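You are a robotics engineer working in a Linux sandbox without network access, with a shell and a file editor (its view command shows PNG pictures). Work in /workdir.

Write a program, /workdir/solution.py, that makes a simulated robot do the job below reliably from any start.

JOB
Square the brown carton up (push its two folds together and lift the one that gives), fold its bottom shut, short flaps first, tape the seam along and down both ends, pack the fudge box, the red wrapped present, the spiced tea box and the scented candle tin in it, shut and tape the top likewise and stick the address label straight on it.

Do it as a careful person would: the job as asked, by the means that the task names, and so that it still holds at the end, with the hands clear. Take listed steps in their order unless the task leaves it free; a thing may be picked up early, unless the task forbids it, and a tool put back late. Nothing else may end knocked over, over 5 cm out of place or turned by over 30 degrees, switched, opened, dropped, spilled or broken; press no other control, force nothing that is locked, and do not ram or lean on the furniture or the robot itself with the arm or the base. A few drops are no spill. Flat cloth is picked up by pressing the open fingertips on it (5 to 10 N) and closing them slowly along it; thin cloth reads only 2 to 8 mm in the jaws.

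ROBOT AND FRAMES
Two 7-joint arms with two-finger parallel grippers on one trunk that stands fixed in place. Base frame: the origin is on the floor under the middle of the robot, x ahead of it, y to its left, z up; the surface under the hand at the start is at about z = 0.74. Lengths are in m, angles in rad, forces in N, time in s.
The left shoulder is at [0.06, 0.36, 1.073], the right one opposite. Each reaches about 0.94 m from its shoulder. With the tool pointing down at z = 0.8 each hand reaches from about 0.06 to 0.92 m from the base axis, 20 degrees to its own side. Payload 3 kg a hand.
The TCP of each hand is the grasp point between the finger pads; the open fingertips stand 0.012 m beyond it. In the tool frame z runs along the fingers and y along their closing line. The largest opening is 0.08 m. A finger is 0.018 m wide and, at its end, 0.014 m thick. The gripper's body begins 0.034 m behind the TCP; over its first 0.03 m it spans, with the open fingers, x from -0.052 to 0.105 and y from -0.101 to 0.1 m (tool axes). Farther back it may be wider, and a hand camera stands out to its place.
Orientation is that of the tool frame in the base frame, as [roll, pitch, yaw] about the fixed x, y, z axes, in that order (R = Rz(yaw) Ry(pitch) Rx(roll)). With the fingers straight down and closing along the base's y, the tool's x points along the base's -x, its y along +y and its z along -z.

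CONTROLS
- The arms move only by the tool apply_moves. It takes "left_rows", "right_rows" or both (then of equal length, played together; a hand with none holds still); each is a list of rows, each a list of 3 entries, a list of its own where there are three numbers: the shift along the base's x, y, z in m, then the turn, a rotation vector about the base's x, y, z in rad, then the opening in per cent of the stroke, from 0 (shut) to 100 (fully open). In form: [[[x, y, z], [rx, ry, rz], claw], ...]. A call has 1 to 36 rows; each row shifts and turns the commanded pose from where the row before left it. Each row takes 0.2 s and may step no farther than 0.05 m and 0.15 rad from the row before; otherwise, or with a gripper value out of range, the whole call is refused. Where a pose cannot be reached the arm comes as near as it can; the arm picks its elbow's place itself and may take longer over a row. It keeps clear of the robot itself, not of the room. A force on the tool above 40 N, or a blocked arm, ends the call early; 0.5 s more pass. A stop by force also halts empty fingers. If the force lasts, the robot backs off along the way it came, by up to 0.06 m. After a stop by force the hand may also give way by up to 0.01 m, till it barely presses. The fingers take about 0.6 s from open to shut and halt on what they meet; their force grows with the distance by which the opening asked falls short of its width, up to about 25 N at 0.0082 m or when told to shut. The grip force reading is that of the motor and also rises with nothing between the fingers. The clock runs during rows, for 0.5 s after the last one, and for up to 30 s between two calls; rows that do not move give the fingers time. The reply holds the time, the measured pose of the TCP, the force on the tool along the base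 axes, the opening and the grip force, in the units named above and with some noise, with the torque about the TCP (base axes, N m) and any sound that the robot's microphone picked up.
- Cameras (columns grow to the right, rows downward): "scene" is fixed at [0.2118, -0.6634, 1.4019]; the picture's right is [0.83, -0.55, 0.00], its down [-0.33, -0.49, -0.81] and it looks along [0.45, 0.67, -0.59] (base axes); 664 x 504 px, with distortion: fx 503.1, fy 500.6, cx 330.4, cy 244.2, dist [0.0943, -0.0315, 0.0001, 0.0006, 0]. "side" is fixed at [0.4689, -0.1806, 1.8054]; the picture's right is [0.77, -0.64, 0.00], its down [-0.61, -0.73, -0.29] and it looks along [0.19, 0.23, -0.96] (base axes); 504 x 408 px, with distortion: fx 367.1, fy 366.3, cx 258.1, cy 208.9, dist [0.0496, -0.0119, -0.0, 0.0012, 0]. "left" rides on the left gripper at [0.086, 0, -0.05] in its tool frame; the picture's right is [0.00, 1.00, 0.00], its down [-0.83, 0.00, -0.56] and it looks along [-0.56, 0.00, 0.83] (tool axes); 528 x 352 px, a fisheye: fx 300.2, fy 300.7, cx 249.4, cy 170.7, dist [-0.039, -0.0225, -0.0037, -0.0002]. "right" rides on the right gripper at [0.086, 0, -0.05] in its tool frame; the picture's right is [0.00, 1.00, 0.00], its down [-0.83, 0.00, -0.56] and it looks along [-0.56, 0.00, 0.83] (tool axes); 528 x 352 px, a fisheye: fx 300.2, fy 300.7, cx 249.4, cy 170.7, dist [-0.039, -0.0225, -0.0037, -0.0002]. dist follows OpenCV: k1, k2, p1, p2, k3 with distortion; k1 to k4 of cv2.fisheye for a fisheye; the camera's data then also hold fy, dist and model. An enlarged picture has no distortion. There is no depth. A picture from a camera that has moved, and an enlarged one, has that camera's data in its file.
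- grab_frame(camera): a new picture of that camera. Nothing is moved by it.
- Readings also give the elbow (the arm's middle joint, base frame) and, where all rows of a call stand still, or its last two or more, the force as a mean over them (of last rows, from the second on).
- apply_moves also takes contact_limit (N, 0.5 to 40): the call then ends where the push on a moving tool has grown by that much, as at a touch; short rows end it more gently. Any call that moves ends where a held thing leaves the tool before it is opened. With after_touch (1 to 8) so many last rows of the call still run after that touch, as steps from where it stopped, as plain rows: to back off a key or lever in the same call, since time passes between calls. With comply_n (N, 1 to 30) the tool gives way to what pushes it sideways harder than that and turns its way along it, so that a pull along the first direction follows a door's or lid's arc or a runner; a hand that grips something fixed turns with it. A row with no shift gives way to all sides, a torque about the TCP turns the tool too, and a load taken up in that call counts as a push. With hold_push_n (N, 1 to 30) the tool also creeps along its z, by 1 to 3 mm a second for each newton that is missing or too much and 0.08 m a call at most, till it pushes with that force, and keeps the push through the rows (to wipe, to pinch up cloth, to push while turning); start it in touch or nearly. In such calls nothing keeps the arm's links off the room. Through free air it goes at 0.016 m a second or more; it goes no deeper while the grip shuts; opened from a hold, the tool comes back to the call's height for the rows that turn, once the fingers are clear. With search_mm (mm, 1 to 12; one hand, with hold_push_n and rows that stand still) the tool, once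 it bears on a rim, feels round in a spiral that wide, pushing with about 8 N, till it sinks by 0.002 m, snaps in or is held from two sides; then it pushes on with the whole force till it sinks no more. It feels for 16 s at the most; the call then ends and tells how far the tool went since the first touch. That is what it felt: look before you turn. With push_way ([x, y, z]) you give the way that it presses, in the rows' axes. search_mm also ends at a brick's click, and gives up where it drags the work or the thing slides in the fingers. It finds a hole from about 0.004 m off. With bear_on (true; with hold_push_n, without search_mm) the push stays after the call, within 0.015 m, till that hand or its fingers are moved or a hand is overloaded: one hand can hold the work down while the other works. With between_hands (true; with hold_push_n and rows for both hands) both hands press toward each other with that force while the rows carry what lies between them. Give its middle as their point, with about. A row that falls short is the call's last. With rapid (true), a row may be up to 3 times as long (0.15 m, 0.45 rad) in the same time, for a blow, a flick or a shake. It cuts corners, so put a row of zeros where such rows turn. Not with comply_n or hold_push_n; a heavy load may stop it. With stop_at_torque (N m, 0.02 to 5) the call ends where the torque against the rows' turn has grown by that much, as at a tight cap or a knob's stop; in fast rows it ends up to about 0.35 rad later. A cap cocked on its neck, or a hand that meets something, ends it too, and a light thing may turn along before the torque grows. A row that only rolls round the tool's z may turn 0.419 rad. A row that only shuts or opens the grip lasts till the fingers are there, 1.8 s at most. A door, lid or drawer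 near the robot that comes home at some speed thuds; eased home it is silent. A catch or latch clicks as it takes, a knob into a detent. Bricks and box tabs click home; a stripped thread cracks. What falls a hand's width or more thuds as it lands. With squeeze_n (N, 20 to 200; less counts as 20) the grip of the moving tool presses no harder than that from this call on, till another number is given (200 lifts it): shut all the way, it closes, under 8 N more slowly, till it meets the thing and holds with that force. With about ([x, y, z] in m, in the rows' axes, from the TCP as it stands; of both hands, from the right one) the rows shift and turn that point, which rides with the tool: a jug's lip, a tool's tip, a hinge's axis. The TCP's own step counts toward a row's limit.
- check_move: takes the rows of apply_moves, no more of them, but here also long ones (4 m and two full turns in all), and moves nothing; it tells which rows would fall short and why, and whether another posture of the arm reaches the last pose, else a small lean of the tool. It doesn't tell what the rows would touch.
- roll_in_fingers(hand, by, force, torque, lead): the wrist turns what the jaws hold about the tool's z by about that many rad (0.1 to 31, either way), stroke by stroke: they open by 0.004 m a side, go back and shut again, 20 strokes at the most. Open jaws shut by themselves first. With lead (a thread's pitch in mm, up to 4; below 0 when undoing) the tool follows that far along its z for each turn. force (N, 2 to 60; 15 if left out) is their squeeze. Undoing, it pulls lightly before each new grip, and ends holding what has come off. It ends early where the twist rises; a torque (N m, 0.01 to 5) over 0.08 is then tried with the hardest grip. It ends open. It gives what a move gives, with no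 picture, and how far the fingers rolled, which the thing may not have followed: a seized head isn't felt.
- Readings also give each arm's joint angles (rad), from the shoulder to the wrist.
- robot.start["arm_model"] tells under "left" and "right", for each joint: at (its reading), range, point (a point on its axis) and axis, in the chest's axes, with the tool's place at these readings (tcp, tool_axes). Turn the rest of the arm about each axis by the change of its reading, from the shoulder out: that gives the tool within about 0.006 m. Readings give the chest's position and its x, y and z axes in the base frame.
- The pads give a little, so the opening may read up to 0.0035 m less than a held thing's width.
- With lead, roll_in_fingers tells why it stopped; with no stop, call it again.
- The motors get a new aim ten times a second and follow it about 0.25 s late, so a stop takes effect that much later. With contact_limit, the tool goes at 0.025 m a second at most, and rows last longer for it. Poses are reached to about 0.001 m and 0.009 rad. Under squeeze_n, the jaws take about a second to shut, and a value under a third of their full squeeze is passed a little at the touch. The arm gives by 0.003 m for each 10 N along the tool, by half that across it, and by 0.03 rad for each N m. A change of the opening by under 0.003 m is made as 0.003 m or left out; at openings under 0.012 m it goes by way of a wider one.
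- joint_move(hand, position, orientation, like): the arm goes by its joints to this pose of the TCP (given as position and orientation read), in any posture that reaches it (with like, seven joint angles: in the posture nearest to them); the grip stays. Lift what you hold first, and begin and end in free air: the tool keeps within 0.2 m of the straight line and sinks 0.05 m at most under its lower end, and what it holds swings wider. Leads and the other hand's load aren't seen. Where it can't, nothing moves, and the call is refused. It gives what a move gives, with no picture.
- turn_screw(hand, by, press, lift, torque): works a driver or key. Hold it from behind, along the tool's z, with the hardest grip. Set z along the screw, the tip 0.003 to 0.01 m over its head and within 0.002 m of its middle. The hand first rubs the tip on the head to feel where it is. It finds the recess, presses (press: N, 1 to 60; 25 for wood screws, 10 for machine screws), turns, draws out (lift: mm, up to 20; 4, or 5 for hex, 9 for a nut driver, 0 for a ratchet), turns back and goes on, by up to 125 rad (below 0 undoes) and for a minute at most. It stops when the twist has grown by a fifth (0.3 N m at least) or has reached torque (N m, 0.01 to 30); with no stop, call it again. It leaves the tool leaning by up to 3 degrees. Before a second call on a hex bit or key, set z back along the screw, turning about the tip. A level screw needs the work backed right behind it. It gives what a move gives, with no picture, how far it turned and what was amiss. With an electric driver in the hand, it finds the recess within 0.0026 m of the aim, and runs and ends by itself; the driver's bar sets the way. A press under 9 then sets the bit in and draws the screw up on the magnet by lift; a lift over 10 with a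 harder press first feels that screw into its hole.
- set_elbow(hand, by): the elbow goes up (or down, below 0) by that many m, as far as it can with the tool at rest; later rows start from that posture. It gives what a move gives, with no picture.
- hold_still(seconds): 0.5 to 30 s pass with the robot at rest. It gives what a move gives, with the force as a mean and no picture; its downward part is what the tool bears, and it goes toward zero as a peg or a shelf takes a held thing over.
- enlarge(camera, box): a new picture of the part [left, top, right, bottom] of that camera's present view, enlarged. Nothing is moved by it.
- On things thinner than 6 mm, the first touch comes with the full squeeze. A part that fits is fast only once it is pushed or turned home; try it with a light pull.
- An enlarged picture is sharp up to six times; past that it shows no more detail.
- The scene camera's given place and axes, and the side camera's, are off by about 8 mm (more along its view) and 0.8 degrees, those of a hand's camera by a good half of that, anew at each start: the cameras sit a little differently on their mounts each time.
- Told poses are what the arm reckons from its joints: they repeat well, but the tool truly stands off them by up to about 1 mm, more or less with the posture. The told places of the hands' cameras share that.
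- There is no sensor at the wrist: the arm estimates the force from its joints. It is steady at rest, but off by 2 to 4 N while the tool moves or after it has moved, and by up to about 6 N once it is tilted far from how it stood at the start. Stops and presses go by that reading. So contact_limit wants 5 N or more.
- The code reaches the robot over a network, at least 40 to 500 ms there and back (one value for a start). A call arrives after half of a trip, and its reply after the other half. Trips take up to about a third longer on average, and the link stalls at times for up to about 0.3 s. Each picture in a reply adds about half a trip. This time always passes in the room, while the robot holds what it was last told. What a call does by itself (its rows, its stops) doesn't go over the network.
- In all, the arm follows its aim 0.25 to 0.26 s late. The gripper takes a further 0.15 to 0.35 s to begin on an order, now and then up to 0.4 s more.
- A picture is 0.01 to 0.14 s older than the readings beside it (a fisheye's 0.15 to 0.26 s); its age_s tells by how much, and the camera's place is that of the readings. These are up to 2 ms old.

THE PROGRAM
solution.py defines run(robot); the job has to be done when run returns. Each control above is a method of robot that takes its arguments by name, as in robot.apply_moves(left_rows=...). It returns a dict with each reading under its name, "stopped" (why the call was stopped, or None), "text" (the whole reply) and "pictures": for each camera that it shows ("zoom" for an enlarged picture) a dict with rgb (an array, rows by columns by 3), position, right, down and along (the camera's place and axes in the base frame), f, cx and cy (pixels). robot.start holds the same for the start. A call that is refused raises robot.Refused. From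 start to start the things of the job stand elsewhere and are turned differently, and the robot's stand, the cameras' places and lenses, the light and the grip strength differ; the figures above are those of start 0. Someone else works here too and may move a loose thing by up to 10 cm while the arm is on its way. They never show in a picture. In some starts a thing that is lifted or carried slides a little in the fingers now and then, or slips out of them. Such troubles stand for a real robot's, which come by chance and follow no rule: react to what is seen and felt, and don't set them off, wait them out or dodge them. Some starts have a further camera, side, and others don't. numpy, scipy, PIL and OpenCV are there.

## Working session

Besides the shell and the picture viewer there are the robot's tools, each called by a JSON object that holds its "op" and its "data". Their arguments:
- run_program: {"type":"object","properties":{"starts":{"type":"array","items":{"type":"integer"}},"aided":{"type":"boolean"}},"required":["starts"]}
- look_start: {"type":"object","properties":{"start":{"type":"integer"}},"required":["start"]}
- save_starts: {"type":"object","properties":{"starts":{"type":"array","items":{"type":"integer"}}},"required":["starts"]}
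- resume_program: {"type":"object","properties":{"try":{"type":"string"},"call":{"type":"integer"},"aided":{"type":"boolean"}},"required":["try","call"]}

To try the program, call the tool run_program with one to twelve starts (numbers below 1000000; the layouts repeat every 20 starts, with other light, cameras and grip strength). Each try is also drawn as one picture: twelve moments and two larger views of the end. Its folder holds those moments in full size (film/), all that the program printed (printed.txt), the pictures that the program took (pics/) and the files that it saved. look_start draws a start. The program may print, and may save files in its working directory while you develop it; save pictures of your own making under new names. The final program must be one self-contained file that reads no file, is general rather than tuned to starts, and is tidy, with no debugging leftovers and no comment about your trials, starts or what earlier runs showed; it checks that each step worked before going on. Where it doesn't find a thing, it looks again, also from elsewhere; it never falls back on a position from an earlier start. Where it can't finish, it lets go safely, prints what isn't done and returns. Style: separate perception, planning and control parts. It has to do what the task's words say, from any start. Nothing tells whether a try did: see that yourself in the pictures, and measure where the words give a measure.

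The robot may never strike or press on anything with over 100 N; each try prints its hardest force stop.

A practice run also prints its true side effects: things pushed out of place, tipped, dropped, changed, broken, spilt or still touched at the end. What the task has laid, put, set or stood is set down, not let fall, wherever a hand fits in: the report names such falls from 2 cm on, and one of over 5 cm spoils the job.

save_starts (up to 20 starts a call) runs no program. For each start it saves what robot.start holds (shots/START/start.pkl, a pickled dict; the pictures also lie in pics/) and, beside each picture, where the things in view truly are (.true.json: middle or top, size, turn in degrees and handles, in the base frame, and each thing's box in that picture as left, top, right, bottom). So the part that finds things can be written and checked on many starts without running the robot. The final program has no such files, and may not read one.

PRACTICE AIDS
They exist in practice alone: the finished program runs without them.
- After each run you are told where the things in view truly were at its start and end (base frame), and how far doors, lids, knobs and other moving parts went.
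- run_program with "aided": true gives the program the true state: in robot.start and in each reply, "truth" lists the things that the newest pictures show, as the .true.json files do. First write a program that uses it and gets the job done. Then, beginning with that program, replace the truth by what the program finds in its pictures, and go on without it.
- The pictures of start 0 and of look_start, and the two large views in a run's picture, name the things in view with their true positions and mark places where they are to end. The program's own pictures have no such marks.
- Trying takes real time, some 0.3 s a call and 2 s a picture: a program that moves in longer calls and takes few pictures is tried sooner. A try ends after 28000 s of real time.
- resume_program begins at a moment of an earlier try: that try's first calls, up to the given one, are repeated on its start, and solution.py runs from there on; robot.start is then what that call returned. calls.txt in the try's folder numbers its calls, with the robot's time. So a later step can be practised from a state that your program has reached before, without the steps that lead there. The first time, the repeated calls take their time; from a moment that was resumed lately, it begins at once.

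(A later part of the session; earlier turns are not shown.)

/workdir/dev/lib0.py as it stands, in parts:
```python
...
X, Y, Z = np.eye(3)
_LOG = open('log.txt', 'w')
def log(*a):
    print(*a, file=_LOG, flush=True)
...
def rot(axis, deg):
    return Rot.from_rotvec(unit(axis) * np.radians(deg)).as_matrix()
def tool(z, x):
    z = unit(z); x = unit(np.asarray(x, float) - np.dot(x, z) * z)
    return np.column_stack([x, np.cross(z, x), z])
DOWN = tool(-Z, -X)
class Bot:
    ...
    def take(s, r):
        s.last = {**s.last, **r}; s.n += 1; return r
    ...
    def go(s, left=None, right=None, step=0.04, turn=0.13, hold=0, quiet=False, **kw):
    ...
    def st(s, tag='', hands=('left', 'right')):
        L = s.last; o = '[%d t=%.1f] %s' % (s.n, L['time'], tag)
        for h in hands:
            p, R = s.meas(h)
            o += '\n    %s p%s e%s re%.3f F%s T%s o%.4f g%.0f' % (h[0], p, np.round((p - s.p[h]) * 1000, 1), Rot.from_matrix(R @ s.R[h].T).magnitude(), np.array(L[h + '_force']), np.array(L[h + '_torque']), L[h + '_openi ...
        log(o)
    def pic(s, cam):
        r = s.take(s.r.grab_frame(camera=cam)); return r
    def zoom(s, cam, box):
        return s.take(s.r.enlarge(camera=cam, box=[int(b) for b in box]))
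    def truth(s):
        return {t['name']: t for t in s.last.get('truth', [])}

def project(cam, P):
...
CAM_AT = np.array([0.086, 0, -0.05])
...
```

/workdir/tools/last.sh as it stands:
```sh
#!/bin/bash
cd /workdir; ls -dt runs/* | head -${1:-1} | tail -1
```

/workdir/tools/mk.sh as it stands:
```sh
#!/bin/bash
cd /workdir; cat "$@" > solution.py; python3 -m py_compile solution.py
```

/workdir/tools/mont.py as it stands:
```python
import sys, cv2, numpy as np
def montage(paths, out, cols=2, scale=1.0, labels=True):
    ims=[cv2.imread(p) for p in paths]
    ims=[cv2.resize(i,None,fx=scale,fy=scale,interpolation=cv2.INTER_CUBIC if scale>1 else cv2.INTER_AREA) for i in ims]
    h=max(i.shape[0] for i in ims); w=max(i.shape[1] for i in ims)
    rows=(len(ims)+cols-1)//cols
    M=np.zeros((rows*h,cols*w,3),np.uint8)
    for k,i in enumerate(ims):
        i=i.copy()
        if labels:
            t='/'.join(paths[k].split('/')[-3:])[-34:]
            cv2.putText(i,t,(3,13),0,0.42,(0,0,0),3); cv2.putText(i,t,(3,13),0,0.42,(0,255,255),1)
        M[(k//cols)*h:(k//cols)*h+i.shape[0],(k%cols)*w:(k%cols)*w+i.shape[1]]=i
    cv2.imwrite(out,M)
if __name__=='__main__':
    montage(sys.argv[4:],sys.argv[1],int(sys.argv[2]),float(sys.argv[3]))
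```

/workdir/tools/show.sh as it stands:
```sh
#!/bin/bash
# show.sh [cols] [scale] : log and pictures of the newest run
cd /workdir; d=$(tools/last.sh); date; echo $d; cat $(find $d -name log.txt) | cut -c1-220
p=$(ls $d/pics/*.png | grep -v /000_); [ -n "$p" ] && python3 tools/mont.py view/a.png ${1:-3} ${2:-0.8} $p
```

{"op": "run_program", "data": {"starts": [9], "aided": true}}

```text
start 9: the program ran to its end; ended at 44 s after 27 calls; force stops 0; side effects: none; picture: runs/008_start9/film.png
truly, at the start (base frame, m): brown carton middle [0.624, -0.055, 0.742], turned -90.0 degrees; fudge box middle [0.627, 0.199, 0.761], turned -2.0 degrees; brown carton inside top [0.579, -0.055, 0.818], turned -90.0 degrees; red wrapped present middle [0.529, 0.293, 0.763], turned 0.0 degrees; spiced tea box middle [0.629, 0.291, 0.765], turned 3.0 degrees; scented candle tin middle [0.529, 0.199, 0.764], turned -90.0 degrees; address label middle [0.753, 0.21, 0.815], turned -90.0 degrees; brown carton back wall middle [0.624, -0.205, 0.751], turned to 178.0 degrees (shut 90.0, open 0.0); brown carton back top flap middle [0.713, -0.205, 0.751], turned to 0.0 degrees (shut 90.0, open 0.0); brown carton right wall middle [0.624, -0.24, 0.744], turned to 2.0 degrees (shut 90.0, open 0.0); brown carton right top flap middle [0.709, -0.24, 0.744], turned to -0.0 degrees (shut 90.0, open 0.0); plywood mat middle [0.579, 0.245, 0.743], turned -90.0 degrees; brown carton back bottom flap middle [0.535, -0.205, 0.751], turned to 0.0 degrees (shut 90.0, open 0.0); brown carton right bottom flap middle [0.539, -0.24, 0.744], turned to -0.0 degrees (shut 90.0, open 0.0); brown carton front top flap middle [0.713, -0.055, 0.742], turned to 0.0 degrees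 (shut 90.0, open 0.0); brown carton left wall middle [0.624, -0.02, 0.748], turned to 2.0 degrees (shut 90.0, open 0.0)
truly, at the end (base frame, m): brown carton middle [0.624, -0.023, 0.742], turned -90.0 degrees; fudge box middle [0.627, 0.199, 0.761], turned -2.0 degrees; brown carton inside top [0.579, -0.023, 0.818], turned -90.0 degrees; red wrapped present middle [0.529, 0.293, 0.763], turned 0.0 degrees; spiced tea box middle [0.629, 0.291, 0.765], turned 3.0 degrees; scented candle tin middle [0.529, 0.199, 0.764], turned -90.0 degrees; address label middle [0.753, 0.21, 0.815], turned -90.0 degrees; brown carton left wall middle [0.624, 0.012, 0.748], turned to 2.1 degrees (shut 90.0, open 0.0); red tape gun middle [0.649, -0.42, 0.769], turned 10.0 degrees; brown carton left top flap middle [0.709, 0.012, 0.748], turned to 0.0 degrees (shut 90.0, open 0.0); brown carton left bottom flap middle [0.539, 0.012, 0.748], turned to 0.0 degrees (shut 90.0, open 0.0); brown carton right bottom flap middle [0.539, -0.209, 0.745], turned to -0.0 degrees (shut 90.0, open 0.0); brown carton back wall middle [0.624, -0.173, 0.751], turned to 177.9 degrees (shut 90.0, open 0.0); plywood mat middle [0.579, 0.245, 0.743], turned -90.0 degrees; brown carton back bottom flap middle [0.535, -0.173, 0.751], turned to 0.0 degrees (shut 90.0, open 0.0); brown carton front top flap middle [0.713, -0.023, 0.742], turned to 0.0 degrees (shut 90.0, open 0.0)
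truly, parts that move: brown carton back wall turns from 90 (shut) to 0 (open) degrees: 178 at the start, 157.9 to 178 on the way, 177.9 at the end; brown carton back top flap turns from 90 (shut) to 0 (open) degrees: 0 at the start, 0 to 0 on the way, 0 at the end; brown carton right wall turns from 90 (shut) to 0 (open) degrees: 2 at the start, 2 to 22.1 on the way, 2.1 at the end; brown carton right top flap turns from 90 (shut) to 0 (open) degrees: -0 at the start, -0 to -0 on the way, -0 at the end; brown carton back bottom flap turns from 90 (shut) to 0 (open) degrees: 0 at the start, 0 to 0 on the way, 0 at the end; brown carton right bottom flap turns from 90 (shut) to 0 (open) degrees: -0 at the start, -0 to -0 on the way, -0 at the end; brown carton front top flap turns from 90 (shut) to 0 (open) degrees: 0 at the start, 0 to 0 on the way, 0 at the end; brown carton left wall turns from 90 (shut) to 0 (open) degrees: 2 at the start, 2 to 22.1 on the way, 2.1 at the end
```

```bash
cd /workdir; tools/show.sh 4 0.9
```

```text
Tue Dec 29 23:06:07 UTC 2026
runs/008_start9
V1 Fl [-0.1, 22.4, 4.4] Fr [-0.6, -25.0, 2.4] l 0.0962 0.7525 r -0.2912 0.7532 [2.0] [0.625, -0.023, 0.742] 0
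0.005 Fl [1.6, 22.3, -0.2] Fr [-0.2, -24.8, 1.2] l 0.0969 0.7548 r -0.2906 0.7522 [2.4] [0.625, -0.022, 0.743] 1
0.01 Fl [1.8, 21.5, 0.8] Fr [-0.5, -24.8, 1.6] l 0.0965 0.7600 r -0.2908 0.7521 [3.7] [0.625, -0.022, 0.746] 2
0.02 Fl [-0.3, 23.5, 1.0] Fr [-0.7, -25.9, 1.8] l 0.0957 0.7705 r -0.2913 0.7523 [6.5] [0.625, -0.023, 0.751] 5
0.03 Fl [0.3, 22.9, -0.9] Fr [-0.4, -26.8, 1.7] l 0.0944 0.7802 r -0.2916 0.7524 [9.0] [0.625, -0.024, 0.756] 7
0.04 Fl [2.3, 22.5, 1.1] Fr [-0.4, -26.9, 1.3] l 0.0929 0.7912 r -0.2917 0.7523 [11.9] [0.625, -0.024, 0.761] 10
0.05 Fl [0.4, 24.2, 1.8] Fr [-0.3, -26.9, 1.2] l 0.0911 0.8016 r -0.2917 0.7523 [14.7] [0.625, -0.025, 0.766] 13
free Fl [-0.5, -2.4, -1.9] Fr [-1.3, -1.1, 3.8] l 0.1047 0.7524 r -0.2993 0.7529 [2.0] [0.624, -0.023, 0.742] 0
V2 Fl [-0.3, 22.6, 3.7] Fr [-2.5, -25.6, 2.7] l 0.0958 0.7520 r -0.2913 0.7536 [2.0] [0.625, -0.023, 0.742] 0
0.005 Fl [2.0, 22.4, 2.2] Fr [0.2, -23.8, 1.6] l 0.0959 0.7517 r -0.2915 0.7579 [3.6] [0.625, -0.023, 0.742] 0
0.01 Fl [2.0, 22.4, 2.2] Fr [-1.1, -23.8, 2.5] l 0.0959 0.7517 r -0.2911 0.7630 [5.5] [0.625, -0.023, 0.742] 0
0.02 Fl [1.9, 22.2, 2.4] Fr [-0.9, -20.8, 2.1] l 0.0959 0.7517 r -0.2897 0.7735 [9.7] [0.625, -0.023, 0.742] 0
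0.03 Fl [2.0, 22.2, 2.2] Fr [-0.8, -22.2, 3.2] l 0.0959 0.7517 r -0.2878 0.7846 [13.8] [0.625, -0.024, 0.742] 0
0.04 Fl [1.6, 21.0, 2.0] Fr [-1.5, -20.7, 3.9] l 0.0950 0.7516 r -0.2855 0.7947 [17.9] [0.625, -0.025, 0.742] 0
0.05 Fl [1.5, 19.4, 1.6] Fr [0.4, -18.8, 4.1] l 0.0944 0.7518 r -0.2827 0.8048 [22.1] [0.625, -0.025, 0.742] 0
free Fl [-0.2, -2.0, -0.7] Fr [-0.8, 0.6, 3.5] l 0.1034 0.7527 r -0.3007 0.7536 [2.1] [0.624, -0.023, 0.742] 0
```

View /workdir/view/b.png

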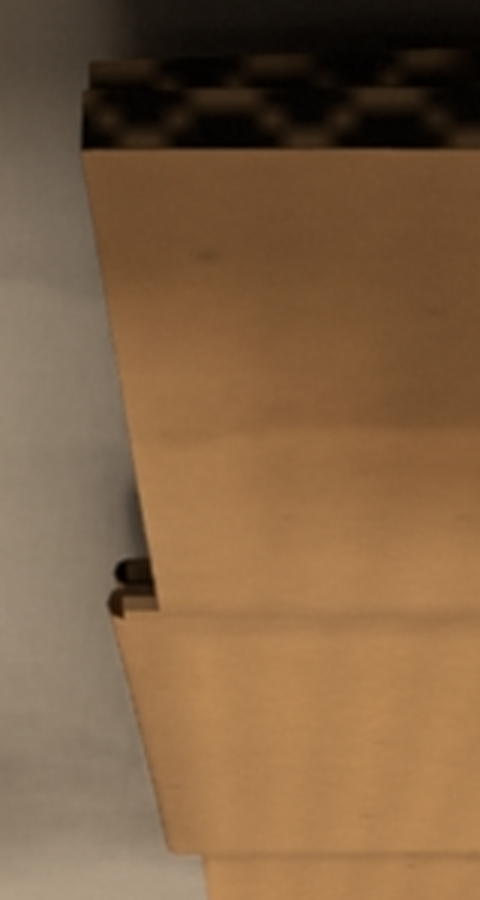

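```bash
cd /workdir; cat > dev/e6.py <<'EOF'
def walls(b):
    T=b.truth(); w=[(180-T[n]['now'] if 'back' in n else T[n]['now']) for n in T if n.endswith('wall')]; c=T.get('brown carton',{})
    return w[:1], c.get('centre'), c.get('tilt'), c.get('yaw')
def run(robot):
    b = Bot(robot)
    x=0.624; z0=0.7530
    def line(tag): log(b.n,tag,'Fl',b.last['left_force'],'Fr',b.last['right_force'],'l %.4f %.4f r %.4f %.4f'%(*b.last['left_position'][1:],*b.last['right_position'][1:]),*walls(b))
    R=tool(-Z,Y); Rr=rot(X,-10)@R
    yc=-0.055
    pl=np.array([x,yc+0.11+0.009,z0]); pr=np.array([x,yc-0.26-0.009,z0+0.001])
    b.go(left=(pl+[0,0.004,0.08],R,60), right=(pr+[0,-0.004,0.08],Rr,60))
    b.go(left=(pl+[0,0.004,0],), right=(pr+[0,-0.004,0],))
    def at(th):
        t=np.radians(th); pre=np.interp(th,[0,10,35],[0.012,0.012,0.0])
        return (pl+[0,-pre+max(0,0.045-0.048/np.tan(t))*(th>40),0],),(pr+[0,pre+0.15*(1-np.cos(t)),0.15*(np.sin(t)-np.sin(np.radians(2)))],)
    for th in (2,10,20,30,40,50,60,70,80,90):
        l,r=at(th); b.go(left=l,right=r,step=0.008); line(th)
    b.pic('scene')
    p=b.p['right'].copy()
    b.go(right=(p+[0,-0.03,0],),step=0.008); line('back 3')
    b.go(right=(p+[0,-0.06,-0.01],),step=0.008); line('back 6')
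    b.go(right=(p+[0,-0.10,-0.03],),step=0.008); line('back 10')
    b.go(right=(p+[0,-0.15,-0.03],),step=0.008); line('back 15')
    b.take(robot.hold_still(seconds=5)); line('5s')
    b.pic('scene')
EOF
tools/mk.sh dev/lib0.py dev/e6.py
```

```text
(no output)
```

{"op": "run_program", "data": {"starts": [9], "aided": true}}

```text
start 9: the program ran to its end; ended at 40 s after 19 calls; force stops 2, the hardest at 46 N; side effects: none; picture: runs/009_start9/film.png
truly, at the start (base frame, m): brown carton middle [0.624, -0.055, 0.742], turned -90.0 degrees; fudge box middle [0.627, 0.199, 0.761], turned -2.0 degrees; brown carton inside top [0.579, -0.055, 0.818], turned -90.0 degrees; red wrapped present middle [0.529, 0.293, 0.763], turned 0.0 degrees; spiced tea box middle [0.629, 0.291, 0.765], turned 3.0 degrees; scented candle tin middle [0.529, 0.199, 0.764], turned -90.0 degrees; address label middle [0.753, 0.21, 0.815], turned -90.0 degrees; brown carton back wall middle [0.624, -0.205, 0.751], turned to 178.0 degrees (shut 90.0, open 0.0); brown carton back top flap middle [0.713, -0.205, 0.751], turned to 0.0 degrees (shut 90.0, open 0.0); brown carton right wall middle [0.624, -0.24, 0.744], turned to 2.0 degrees (shut 90.0, open 0.0); brown carton right top flap middle [0.709, -0.24, 0.744], turned to -0.0 degrees (shut 90.0, open 0.0); plywood mat middle [0.579, 0.245, 0.743], turned -90.0 degrees; brown carton back bottom flap middle [0.535, -0.205, 0.751], turned to 0.0 degrees (shut 90.0, open 0.0); brown carton right bottom flap middle [0.539, -0.24, 0.744], turned to -0.0 degrees (shut 90.0, open 0.0); brown carton front top flap middle [0.713, -0.055, 0.742], turned to 0.0 degrees (shut 90.0, open 0.0); brown carton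 left wall middle [0.624, -0.02, 0.748], turned to 2.0 degrees (shut 90.0, open 0.0)
truly, at the end (base frame, m): brown carton middle [0.626, -0.01, 0.742], turned -90.0 degrees; fudge box middle [0.627, 0.199, 0.761], turned -2.0 degrees; brown carton inside top [0.581, -0.009, 0.819], turned -90.0 degrees; red wrapped present middle [0.529, 0.293, 0.763], turned 0.0 degrees; spiced tea box middle [0.629, 0.291, 0.765], turned 3.0 degrees; scented candle tin middle [0.529, 0.199, 0.764], turned -90.0 degrees; address label middle [0.753, 0.21, 0.815], turned -90.0 degrees; brown carton left wall middle [0.626, 0.026, 0.748], turned to 2.0 degrees (shut 90.0, open 0.0); brown carton left bottom flap middle [0.541, 0.026, 0.748], turned to 0.3 degrees (shut 90.0, open 0.0); brown carton left top flap middle [0.711, 0.025, 0.748], turned to 0.3 degrees (shut 90.0, open 0.0); red tape gun middle [0.649, -0.42, 0.769], turned 10.0 degrees; plywood mat middle [0.579, 0.245, 0.743], turned -90.0 degrees; brown carton front bottom flap middle [0.537, -0.009, 0.742], turned to -0.0 degrees (shut 90.0, open 0.0); brown carton front top flap middle [0.715, -0.01, 0.742], turned to -0.0 degrees (shut 90.0, open 0.0); brown carton right wall middle [0.626, -0.195, 0.744], turned to 2.0 degrees (shut 90.0, open 0.0); label feeder middle [0.779, 0.21, 0.777], turned -90.0 degrees
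truly, parts that move: brown carton back wall turns from 90 (shut) to 0 (open) degrees: 178 at the start, 177.9 to 178 on the way, 178 at the end; brown carton back top flap turns from 90 (shut) to 0 (open) degrees: 0 at the start, 0 to 0 on the way, 0 at the end; brown carton right wall turns from 90 (shut) to 0 (open) degrees: 2 at the start, 2 to 2.1 on the way, 2 at the end; brown carton right top flap turns from 90 (shut) to 0 (open) degrees: -0 at the start, -0.1 to -0 on the way, -0.1 at the end; brown carton back bottom flap turns from 90 (shut) to 0 (open) degrees: 0 at the start, 0 to 0.4 on the way, 0.4 at the end; brown carton right bottom flap turns from 90 (shut) to 0 (open) degrees: -0 at the start, -0 to -0 on the way, -0 at the end; brown carton front top flap turns from 90 (shut) to 0 (open) degrees: 0 at the start, -0.2 to 0 on the way, -0 at the end; brown carton left wall turns from 90 (shut) to 0 (open) degrees: 2 at the start, 2 to 2.1 on the way, 2 at the end
```

```bash
cd /workdir; tools/show.sh 4 0.9
```

```text
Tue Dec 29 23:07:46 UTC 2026
runs/009_start9
3 2 Fl [0.6, 23.2, 3.3] Fr [-1.8, -22.5, 4.4] l 0.0631 0.7519 r -0.3241 0.7545 [2.0] [0.624, -0.056, 0.742] 0 -90.0
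4 10 Fl [0.8, 23.5, 3.4] Fr [0.6, -25.9, 0.8] l 0.0633 0.7519 r -0.3228 0.7742 [2.0] [0.624, -0.056, 0.748] 3 -90.0
5 20 Fl [0.8, 17.0, 2.5] Fr [0.1, -21.3, 2.3] l 0.0653 0.7517 r -0.3182 0.7996 [2.0] [0.624, -0.054, 0.755] 7 -90.0
6 30 Fl [1.4, 16.2, 2.1] Fr [0.7, -20.2, 3.2] l 0.0693 0.7518 r -0.3104 0.8243 [2.0] [0.624, -0.049, 0.763] 11 -90.0
7 40 Fl [1.1, 19.5, 0.4] Fr [-0.2, -23.8, 5.1] l 0.0737 0.7518 r -0.3008 0.8463 [2.1] [0.624, -0.043, 0.769] 14 -90.0
8 50 Fl [0.9, 24.8, 0.0] Fr [-2.5, -34.3, 10.8] l 0.0820 0.7517 r -0.2868 0.8662 [2.1] [0.624, -0.033, 0.775] 17 -90.0
9 60 Fl [0.9, 26.7, 1.9] Fr [1.2, -35.2, 12.8] l 0.0952 0.7519 r -0.2663 0.8825 [2.1] [0.625, -0.018, 0.782] 21 -90.0
  STOP 10 stopped in row 3 (right hand): the force on the tool passed its limit at 42 N (the readings are from after the stop); the commanded pose is now the measured one
10 70 Fl [0.7, 2.6, 1.6] Fr [0.4, -6.2, 2.8] l 0.1004 0.7520 r -0.2626 0.8859 [2.1] [0.624, -0.014, 0.78] 20 -90.0
  STOP 11 stopped in row 6 (right hand): the force on the tool passed its limit at 46 N (the readings are from after the stop); the commanded pose is now the measured one
11 80 Fl [1.6, -1.8, 0.4] Fr [-1.4, -1.9, 0.6] l 0.1120 0.7520 r -0.2417 0.8961 [2.0] [0.626, -0.01, 0.751] 3 -90.0
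12 90 Fl [0.0, -2.0, -2.0] Fr [-0.8, -3.3, 3.0] l 0.1106 0.7523 r -0.1753 0.8996 [2.0] [0.626, -0.01, 0.742] 0 -90.0
14 back 3 Fl [-0.2, -2.1, -2.2] Fr [0.5, 1.5, 2.5] l 0.1107 0.7522 r -0.2052 0.8998 [2.0] [0.626, -0.01, 0.742] 0 -90.0
15 back 6 Fl [0.0, -2.0, -2.2] Fr [0.1, 1.1, 1.2] l 0.1107 0.7522 r -0.2352 0.8891 [2.0] [0.626, -0.01, 0.742] 0 -90.0
16 back 10 Fl [-0.1, -2.1, -2.2] Fr [0.7, -2.5, 0.3] l 0.1108 0.7523 r -0.2748 0.8698 [2.0] [0.626, -0.01, 0.742] 0 -90.0
17 back 15 Fl [0.0, -2.1, -2.2] Fr [-0.7, 0.0, 1.2] l 0.1108 0.7522 r -0.3251 0.8698 [2.0] [0.626, -0.01, 0.742] 0 -90.0
18 5s Fl [-0.1, -2.1, -2.1] Fr [-0.7, 0.0, 1.2] l 0.1107 0.7523 r -0.3249 0.8698 [2.0] [0.626, -0.01, 0.742] 0 -90.0
```

View /workdir/view/a.png

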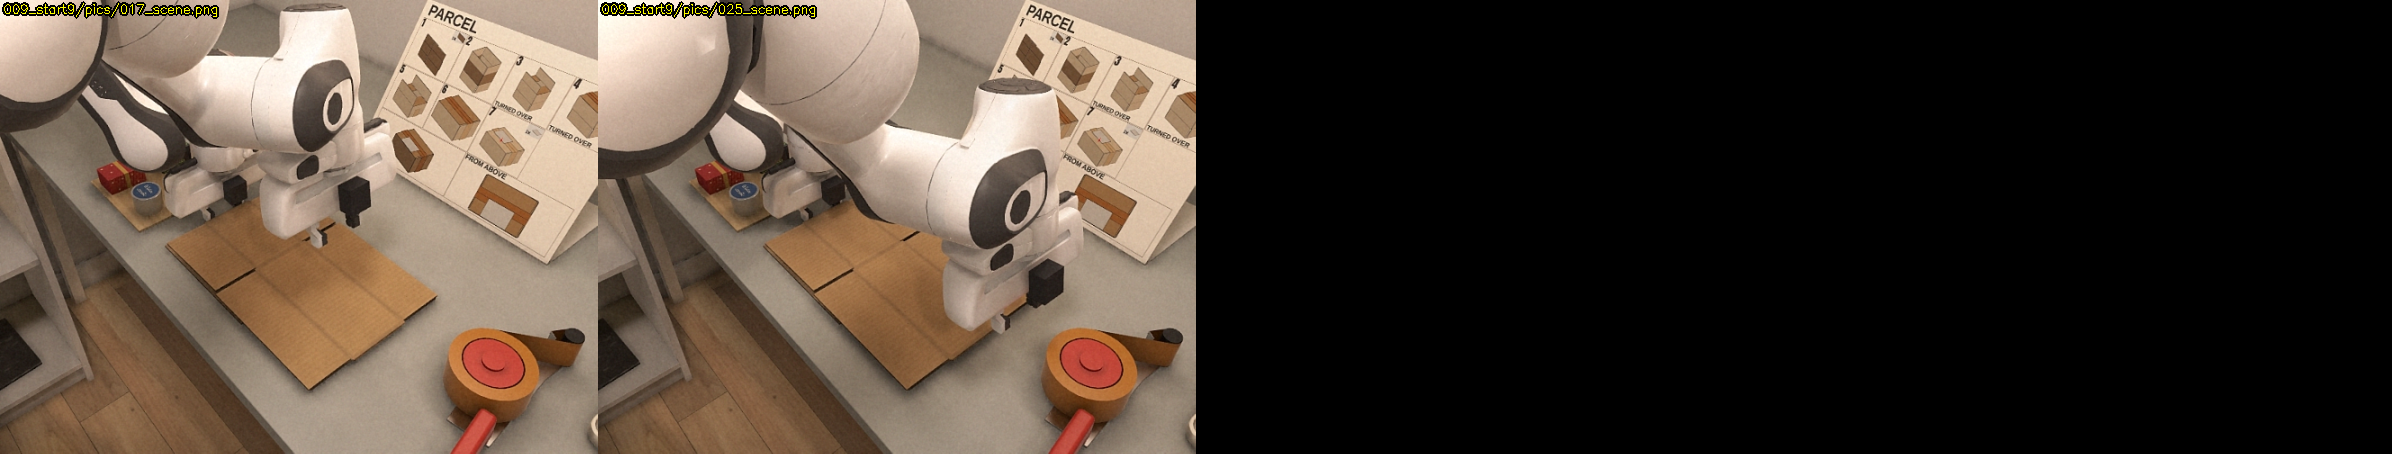

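```bash
cd /workdir; python3 - <<'EOF'
s=open('dev/e6.py').read()
s=s.replace("b.go(left=(pl+[0,0.004,0.08],R,60)","b.go(left=(pl+[0,0.004,0.08],rot(X,-5)@R,60)")
s=s.replace("pl=np.array([x,yc+0.11+0.009,z0])","pl=np.array([x,yc+0.11+0.010,z0])")
s=s.replace("for th in (2,10,20,30,40,50,60,70,80,90):\n        l,r=at(th); b.go(left=l,right=r,step=0.008); line(th)","for th in (2,3,4,6,10,20,30,40,50,60,70,80,90):\n        l,r=at(th); b.go(left=l,right=r,step=0.008); line(th)\n        if th==10 and walls(b)[0][0]<5: return")
open('dev/e6.py','w').write(s)
EOF
tools/mk.sh dev/lib0.py dev/e6.py
```

```text
(no output)
```

{"op": "run_program", "data": {"starts": [9], "aided": true}}

```text
start 9: the program ran to its end; ended at 42 s after 22 calls; force stops 0; side effects: none; picture: runs/010_start9/film.png
truly, at the start (base frame, m): brown carton middle [0.624, -0.055, 0.742], turned -90.0 degrees; fudge box middle [0.627, 0.199, 0.761], turned -2.0 degrees; brown carton inside top [0.579, -0.055, 0.818], turned -90.0 degrees; red wrapped present middle [0.529, 0.293, 0.763], turned 0.0 degrees; spiced tea box middle [0.629, 0.291, 0.765], turned 3.0 degrees; scented candle tin middle [0.529, 0.199, 0.764], turned -90.0 degrees; address label middle [0.753, 0.21, 0.815], turned -90.0 degrees; brown carton back wall middle [0.624, -0.205, 0.751], turned to 178.0 degrees (shut 90.0, open 0.0); brown carton back top flap middle [0.713, -0.205, 0.751], turned to 0.0 degrees (shut 90.0, open 0.0); brown carton right wall middle [0.624, -0.24, 0.744], turned to 2.0 degrees (shut 90.0, open 0.0); brown carton right top flap middle [0.709, -0.24, 0.744], turned to -0.0 degrees (shut 90.0, open 0.0); plywood mat middle [0.579, 0.245, 0.743], turned -90.0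 degrees; brown carton back bottom flap middle [0.535, -0.205, 0.751], turned to 0.0 degrees (shut 90.0, open 0.0); brown carton right bottom flap middle [0.539, -0.24, 0.744], turned to -0.0 degrees (shut 90.0, open 0.0); brown carton front top flap middle [0.713, -0.055, 0.742], turned to 0.0 degrees (shut 90.0, open 0.0); brown carton left wall middle [0.624, -0.02, 0.748], turned to 2.0 degrees (shut 90.0, open 0.0)
truly, at the end (base frame, m): brown carton middle [0.624, -0.013, 0.742], turned -90.0 degrees; fudge box middle [0.627, 0.199, 0.761], turned -2.0 degrees; brown carton inside top [0.579, -0.013, 0.818], turned -90.0 degrees; red wrapped present middle [0.529, 0.293, 0.763], turned 0.0 degrees; spiced tea box middle [0.629, 0.291, 0.765], turned 3.0 degrees; scented candle tin middle [0.529, 0.199, 0.764], turned -90.0 degrees; address label middle [0.753, 0.21, 0.815], turned -90.0 degrees; brown carton left wall middle [0.624, 0.031, 0.78], turned to 27.9 degrees (shut 90.0, open 0.0); brown carton left top flap middle [0.709, 0.031, 0.78], turned to 0.0 degrees (shut 90.0, open 0.0); brown carton left bottom flap middle [0.539, 0.032, 0.78], turned to -0.0 degrees (shut 90.0, open 0.0); red tape gun middle [0.649, -0.42, 0.769], turned 10.0 degrees; plywood mat middle [0.579, 0.245, 0.743], turned -90.0 degrees; brown carton front top flap middle [0.713, -0.013, 0.742], turned to 0.1 degrees (shut 90.0, open 0.0); brown carton front bottom flap middle [0.535, -0.013, 0.742], turned to 0.1 degrees (shut 90.0, open 0.0); brown carton right bottom flap middle [0.539, -0.19, 0.777], turned to -0.0 degrees (shut 90.0, open 0.0); brown carton right top flap middle [0.709, -0.19, 0.777], turned to -0.0 degrees (shut 90.0, open 0.0)
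truly, parts that move: brown carton back wall turns from 90 (shut) to 0 (open) degrees: 178 at the start, 99 to 178 on the way, 152.1 at the end; brown carton back top flap turns from 90 (shut) to 0 (open) degrees: 0 at the start, 0 to 0 on the way, 0 at the end; brown carton right wall turns from 90 (shut) to 0 (open) degrees: 2 at the start, 2 to 81 on the way, 27.9 at the end; brown carton right top flap turns from 90 (shut) to 0 (open) degrees: -0 at the start, -0 to -0 on the way, -0 at the end; brown carton back bottom flap turns from 90 (shut) to 0 (open) degrees: 0 at the start, 0 to 0 on the way, 0 at the end; brown carton right bottom flap turns from 90 (shut) to 0 (open) degrees: -0 at the start, -0 to -0 on the way, -0 at the end; brown carton front top flap turns from 90 (shut) to 0 (open) degrees: 0 at the start, 0 to 0.1 on the way, 0.1 at the end; brown carton left wall turns from 90 (shut) to 0 (open) degrees: 2 at the start, 2 to 81 on the way, 27.9 at the end
```

```bash
cd /workdir; tools/show.sh 4 0.9
```

```text
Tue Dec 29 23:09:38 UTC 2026
runs/010_start9
3 2 Fl [-1.7, 23.7, 5.9] Fr [-2.3, -23.9, 5.0] l 0.0640 0.7525 r -0.3239 0.7547 [2.0] [0.625, -0.056, 0.742] 0 -90.0
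4 3 Fl [-0.6, 23.8, 5.5] Fr [-1.3, -22.6, 3.3] l 0.0639 0.7525 r -0.3238 0.7558 [2.5] [0.625, -0.056, 0.742] 0 -90.0
5 4 Fl [-0.3, 23.4, 5.1] Fr [0.3, -22.9, 2.3] l 0.0638 0.7525 r -0.3239 0.7582 [3.3] [0.625, -0.056, 0.742] 0 -90.0
6 6 Fl [-0.1, 23.3, 5.5] Fr [0.6, -24.8, 2.9] l 0.0638 0.7525 r -0.3234 0.7640 [5.6] [0.625, -0.056, 0.742] 0 -90.0
7 10 Fl [0.3, 23.5, 5.5] Fr [-0.6, -24.7, 2.6] l 0.0639 0.7525 r -0.3219 0.7744 [9.6] [0.625, -0.056, 0.742] 0 -90.0
8 20 Fl [1.5, 13.5, 3.1] Fr [1.2, -15.7, 2.1] l 0.0643 0.7525 r -0.3154 0.8009 [20.1] [0.625, -0.056, 0.742] 0 -90.0
9 30 Fl [0.7, 6.8, 2.4] Fr [-0.2, -7.1, 2.0] l 0.0651 0.7526 r -0.3049 0.8241 [29.7] [0.624, -0.056, 0.742] 0 -90.0
10 40 Fl [-0.5, 3.2, 1.6] Fr [0.8, -6.0, 1.2] l 0.0659 0.7523 r -0.2912 0.8448 [39.3] [0.624, -0.056, 0.742] 0 -90.0
11 50 Fl [-0.8, 2.3, 0.2] Fr [0.7, -5.5, 2.1] l 0.0697 0.7524 r -0.2723 0.8632 [48.0] [0.623, -0.052, 0.743] 0 -90.0
12 60 Fl [0.4, 0.1, 0.0] Fr [-1.8, -4.5, 0.7] l 0.0823 0.7526 r -0.2505 0.8785 [50.6] [0.623, -0.04, 0.746] 2 -90.0
13 70 Fl [0.2, 2.2, 1.2] Fr [-0.6, -5.9, 4.3] l 0.0937 0.7543 r -0.2291 0.8893 [55.2] [0.624, -0.03, 0.747] 3 -90.0
14 80 Fl [-2.3, 6.8, 9.1] Fr [0.9, -11.5, 0.9] l 0.1038 0.7579 r -0.2047 0.8964 [67.4] [0.624, -0.03, 0.744] 1 -90.0
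15 90 Fl [-1.8, 10.4, 10.5] Fr [-0.7, -9.5, 2.9] l 0.1141 0.7584 r -0.1788 0.9001 [80.8] [0.625, -0.034, 0.742] 0 -90.0
17 back 3 Fl [0.3, -0.4, -0.7] Fr [-0.1, -2.7, 0.0] l 0.1101 0.7528 r -0.2053 0.8995 [65.1] [0.624, -0.028, 0.747] 3 -90.0
18 back 6 Fl [0.8, -1.8, -1.2] Fr [0.3, -1.2, -0.6] l 0.1097 0.7528 r -0.2344 0.8895 [27.9] [0.624, -0.013, 0.742] 0 -90.0
19 back 10 Fl [0.9, -1.7, -1.2] Fr [-1.2, -0.5, 1.3] l 0.1098 0.7528 r -0.2748 0.8688 [27.9] [0.624, -0.013, 0.742] 0 -90.0
20 back 15 Fl [1.0, -1.8, -1.1] Fr [-1.8, 0.3, 0.7] l 0.1098 0.7528 r -0.3241 0.8688 [27.9] [0.624, -0.013, 0.742] 0 -90.0
21 5s Fl [0.9, -1.8, -1.2] Fr [-2.0, 0.1, 0.7] l 0.1098 0.7528 r -0.3241 0.8689 [27.9] [0.624, -0.013, 0.742] 0 -90.0
```

View /workdir/view/a.png

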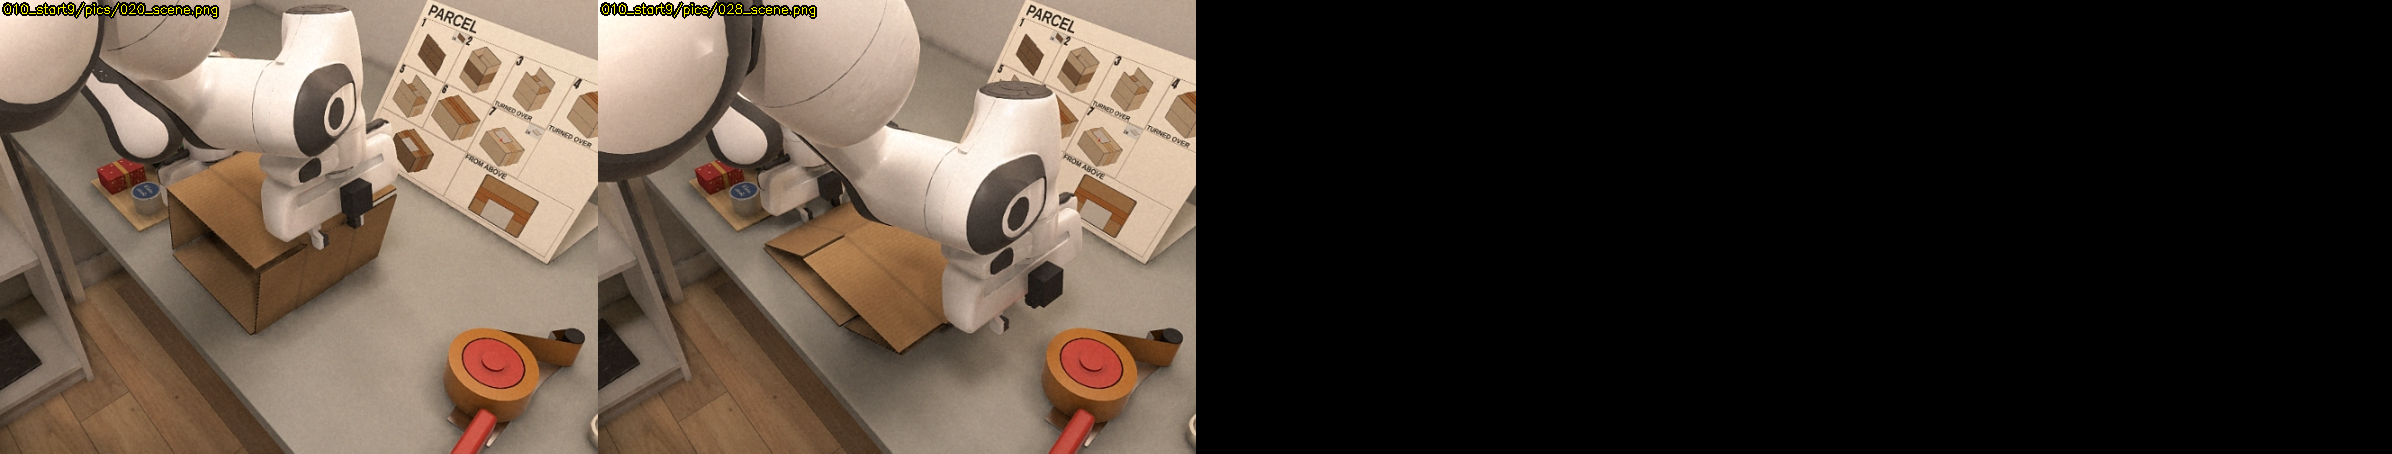

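```bash
cd /workdir; cat > tools/rect.py <<'EOF'
import json, cv2, numpy as np, sys
sys.path.insert(0,'/workdir/tools')
src=open('/workdir/dev/lib0.py').read().replace("_LOG = open('log.txt', 'w')","_LOG=sys.stdout")
exec(src)
def load(p):
    cam=json.load(open(p.replace('.png','.json'))); cam['bgr']=cv2.imread(p); return cam
def rect(cam,o,ex,ey,xr,yr,res=0.0004,grid=0.02):
    xs=np.arange(xr[0],xr[1],res); ys=np.arange(yr[1],yr[0],-res)
    P=np.asarray(o)+xs[None,:,None]*np.asarray(ex)+ys[:,None,None]*np.asarray(ey)
    uv=project(cam,P.reshape(-1,3)).reshape(len(ys),len(xs),2).astype(np.float32)
    im=cv2.remap(cam['bgr'],uv[...,0],uv[...,1],cv2.INTER_CUBIC)
    if grid:
        ov=im.copy()
        for g in np.arange(np.ceil(xr[0]/grid)*grid,xr[1],grid):
            c=int((g-xr[0])/res); cv2.line(ov,(c,0),(c,im.shape[0]),(255,255,0),1); cv2.putText(im,'%d'%round(g*1000),(c+1,10),0,0.35,(0,0,0),1);cv2.putText(ov,'%d'%round(g*1000),(c+1,10),0,0.35,(0,0,0),1)
        for g in np.arange(np.ceil(yr[0]/grid)*grid,yr[1],grid):
            r=int((yr[1]-g)/res); cv2.line(ov,(0,r),(im.shape[1],r),(255,255,0),1); cv2.putText(im,'%d'%round(g*1000),(1,r-1),0,0.35,(0,0,0),1);cv2.putText(ov,'%d'%round(g*1000),(1,r-1),0,0.35,(0,0,0),1)
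        im=cv2.addWeighted(im,0.7,ov,0.3,0)
    return im
EOF
cat > dev/e7.py <<'EOF'
def run(robot):
    b = Bot(robot)
    G=np.array([0.649,-0.42,0.769]); Rg=rot(Z,10)
    Rc=rot(Y,34.27)@DOWN   # camera looks straight down
    for gx,gy,h in ((-0.09,-0.017,0.22),(0.025,0.0,0.22),(0.13,-0.035,0.16)):
        c=G+Rg@[gx,gy,h]; R=Rg@Rc
        b.go(right=(c-R@CAM_AT,R,100)); b.st('',['right'])
        b.zoom('right',[100,40,400,300])
    # side view
    R=Rg@rot(X,-56+8)@tool(-Z,Y); c=G+Rg@[0,0.30,0.045]
    b.go(right=(c-R@CAM_AT+[0,0,0.1],R,100)); b.go(right=(c-R@CAM_AT,R,100)); b.st('',['right'])
    b.zoom('right',[80,70,420,270])
EOF
tools/mk.sh dev/lib0.py dev/e7.py
```

```text
(no output)
```

{"op": "run_program", "data": {"starts": [9], "aided": true}}

```text
start 9: the program ran to its end; ended at 16 s after 9 calls; force stops 0; side effects: none; picture: runs/011_start9/film.png
truly, at the start (base frame, m): brown carton middle [0.624, -0.055, 0.742], turned -90.0 degrees; fudge box middle [0.627, 0.199, 0.761], turned -2.0 degrees; brown carton inside top [0.579, -0.055, 0.818], turned -90.0 degrees; red wrapped present middle [0.529, 0.293, 0.763], turned 0.0 degrees; spiced tea box middle [0.629, 0.291, 0.765], turned 3.0 degrees; scented candle tin middle [0.529, 0.199, 0.764], turned -90.0 degrees; address label middle [0.753, 0.21, 0.815], turned -90.0 degrees; brown carton back wall middle [0.624, -0.205, 0.751], turned to 178.0 degrees (shut 90.0, open 0.0); brown carton back top flap middle [0.713, -0.205, 0.751], turned to 0.0 degrees (shut 90.0, open 0.0); brown carton right wall middle [0.624, -0.24, 0.744], turned to 2.0 degrees (shut 90.0, open 0.0); brown carton right top flap middle [0.709, -0.24, 0.744], turned to -0.0 degrees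 (shut 90.0, open 0.0); plywood mat middle [0.579, 0.245, 0.743], turned -90.0 degrees; brown carton back bottom flap middle [0.535, -0.205, 0.751], turned to 0.0 degrees (shut 90.0, open 0.0); brown carton right bottom flap middle [0.539, -0.24, 0.744], turned to -0.0 degrees (shut 90.0, open 0.0); brown carton front top flap middle [0.713, -0.055, 0.742], turned to 0.0 degrees (shut 90.0, open 0.0); brown carton left wall middle [0.624, -0.02, 0.748], turned to 2.0 degrees (shut 90.0, open 0.0)
truly, at the end (base frame, m): brown carton middle [0.624, -0.055, 0.742], turned -90.0 degrees; fudge box middle [0.627, 0.199, 0.761], turned -2.0 degrees; brown carton inside top [0.579, -0.055, 0.818], turned -90.0 degrees; red wrapped present middle [0.529, 0.293, 0.763], turned 0.0 degrees; spiced tea box middle [0.629, 0.291, 0.765], turned 3.0 degrees; scented candle tin middle [0.529, 0.199, 0.764], turned -90.0 degrees; address label middle [0.753, 0.21, 0.815], turned -90.0 degrees; brown carton back bottom flap middle [0.535, -0.205, 0.751], turned to 0.0 degrees (shut 90.0, open 0.0); brown carton right bottom flap middle [0.539, -0.24, 0.744], turned to -0.0 degrees (shut 90.0, open 0.0); brown carton back wall middle [0.624, -0.205, 0.751], turned to 178.0 degrees (shut 90.0, open 0.0); brown carton right wall middle [0.624, -0.24, 0.744], turned to 2.0 degrees (shut 90.0, open 0.0); brown carton front bottom flap middle [0.535, -0.055, 0.742], turned to 0.0 degrees (shut 90.0, open 0.0); brown carton left bottom flap middle [0.539, -0.02, 0.748], turned to 0.0 degrees (shut 90.0, open 0.0); brown carton back top flap middle [0.713, -0.205, 0.751], turned to 0.0 degrees (shut 90.0, open 0.0); brown carton right top flap middle [0.709, -0.24, 0.744], turned to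 -0.0 degrees (shut 90.0, open 0.0); brown carton left wall middle [0.624, -0.02, 0.748], turned to 2.0 degrees (shut 90.0, open 0.0)
truly, parts that move: brown carton back wall turns from 90 (shut) to 0 (open) degrees: 178 at the start, 178 to 178 on the way, 178 at the end; brown carton back top flap turns from 90 (shut) to 0 (open) degrees: 0 at the start, 0 to 0 on the way, 0 at the end; brown carton right wall turns from 90 (shut) to 0 (open) degrees: 2 at the start, 2 to 2 on the way, 2 at the end; brown carton right top flap turns from 90 (shut) to 0 (open) degrees: -0 at the start, -0 to -0 on the way, -0 at the end; brown carton back bottom flap turns from 90 (shut) to 0 (open) degrees: 0 at the start, 0 to 0 on the way, 0 at the end; brown carton right bottom flap turns from 90 (shut) to 0 (open) degrees: -0 at the start, -0 to -0 on the way, -0 at the end; brown carton front top flap turns from 90 (shut) to 0 (open) degrees: 0 at the start, 0 to 0 on the way, 0 at the end; brown carton left wall turns from 90 (shut) to 0 (open) degrees: 2 at the start, 2 to 2 on the way, 2 at the end
```

```bash
cd /workdir; tools/show.sh 4 0.9; python3 - <<'EOF'
exec(open('tools/rect.py').read())
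import glob,subprocess
d=subprocess.getoutput('tools/last.sh'); ps=sorted(glob.glob(d+'/pics/*zoom.png'))
G=np.array([0.649,-0.42,0.769]); Rg=rot(Z,10)
a=rect(load(ps[0]),G+[0,0,0.018],Rg@X,Rg@Y,(-0.17,0.0),(-0.08,0.08),0.0003)
b=rect(load(ps[1]),G+[0,0,0.025],Rg@X,Rg@Y,(-0.06,0.12),(-0.08,0.08),0.0003)
c=rect(load(ps[2]),G+[0,0,0.025],Rg@X,Rg@Y,(0.06,0.18),(-0.08,0.0),0.00015)
e=rect(load(ps[3]),G+Rg@[0,-0.01,0],Rg@X,Z,(-0.18,0.18),(-0.04,0.05),0.0002)
h=min(a.shape[0],c.shape[0]); top=np.hstack([a[:h],b[:h],c[:h]])
e=np.pad(e,((0,0),(0,top.shape[1]-e.shape[1]),(0,0)))
cv2.imwrite('view/b.png',np.vstack([top,e]))
EOF
```

```text
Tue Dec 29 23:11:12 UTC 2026
runs/011_start9
[1 t=2.4] 
    r p[ 0.6052 -0.4459  0.8992] e[-0.4 -1.  -0.1] re0.002 F[-1.5 -1.2  0.4] T[ 0.1  -0.31  0.  ] o0.0800 g0
[3 t=4.9] 
    r p[ 0.7153 -0.4078  0.8992] e[-0.6  0.4 -0.1] re0.004 F[-1.1  0.3  0.9] T[-0.19 -0.27  0.12] o0.0800 g0
[5 t=6.9] 
    r p[ 0.7371 -0.4114  0.8878] e[-88.3  13.   48.5] re0.005 F[-2.3 -1.8  1.4] T[ 0.22 -0.35 -0.02] o0.0800 g0
[8 t=14.4] 
    r p[ 0.5237 -0.2056  0.893 ] e[-89.7  12.2  48.5] re0.002 F[ 3.8 -3.7  3.8] T[ 0.53  0.27 -0.11] o0.0800 g0
```

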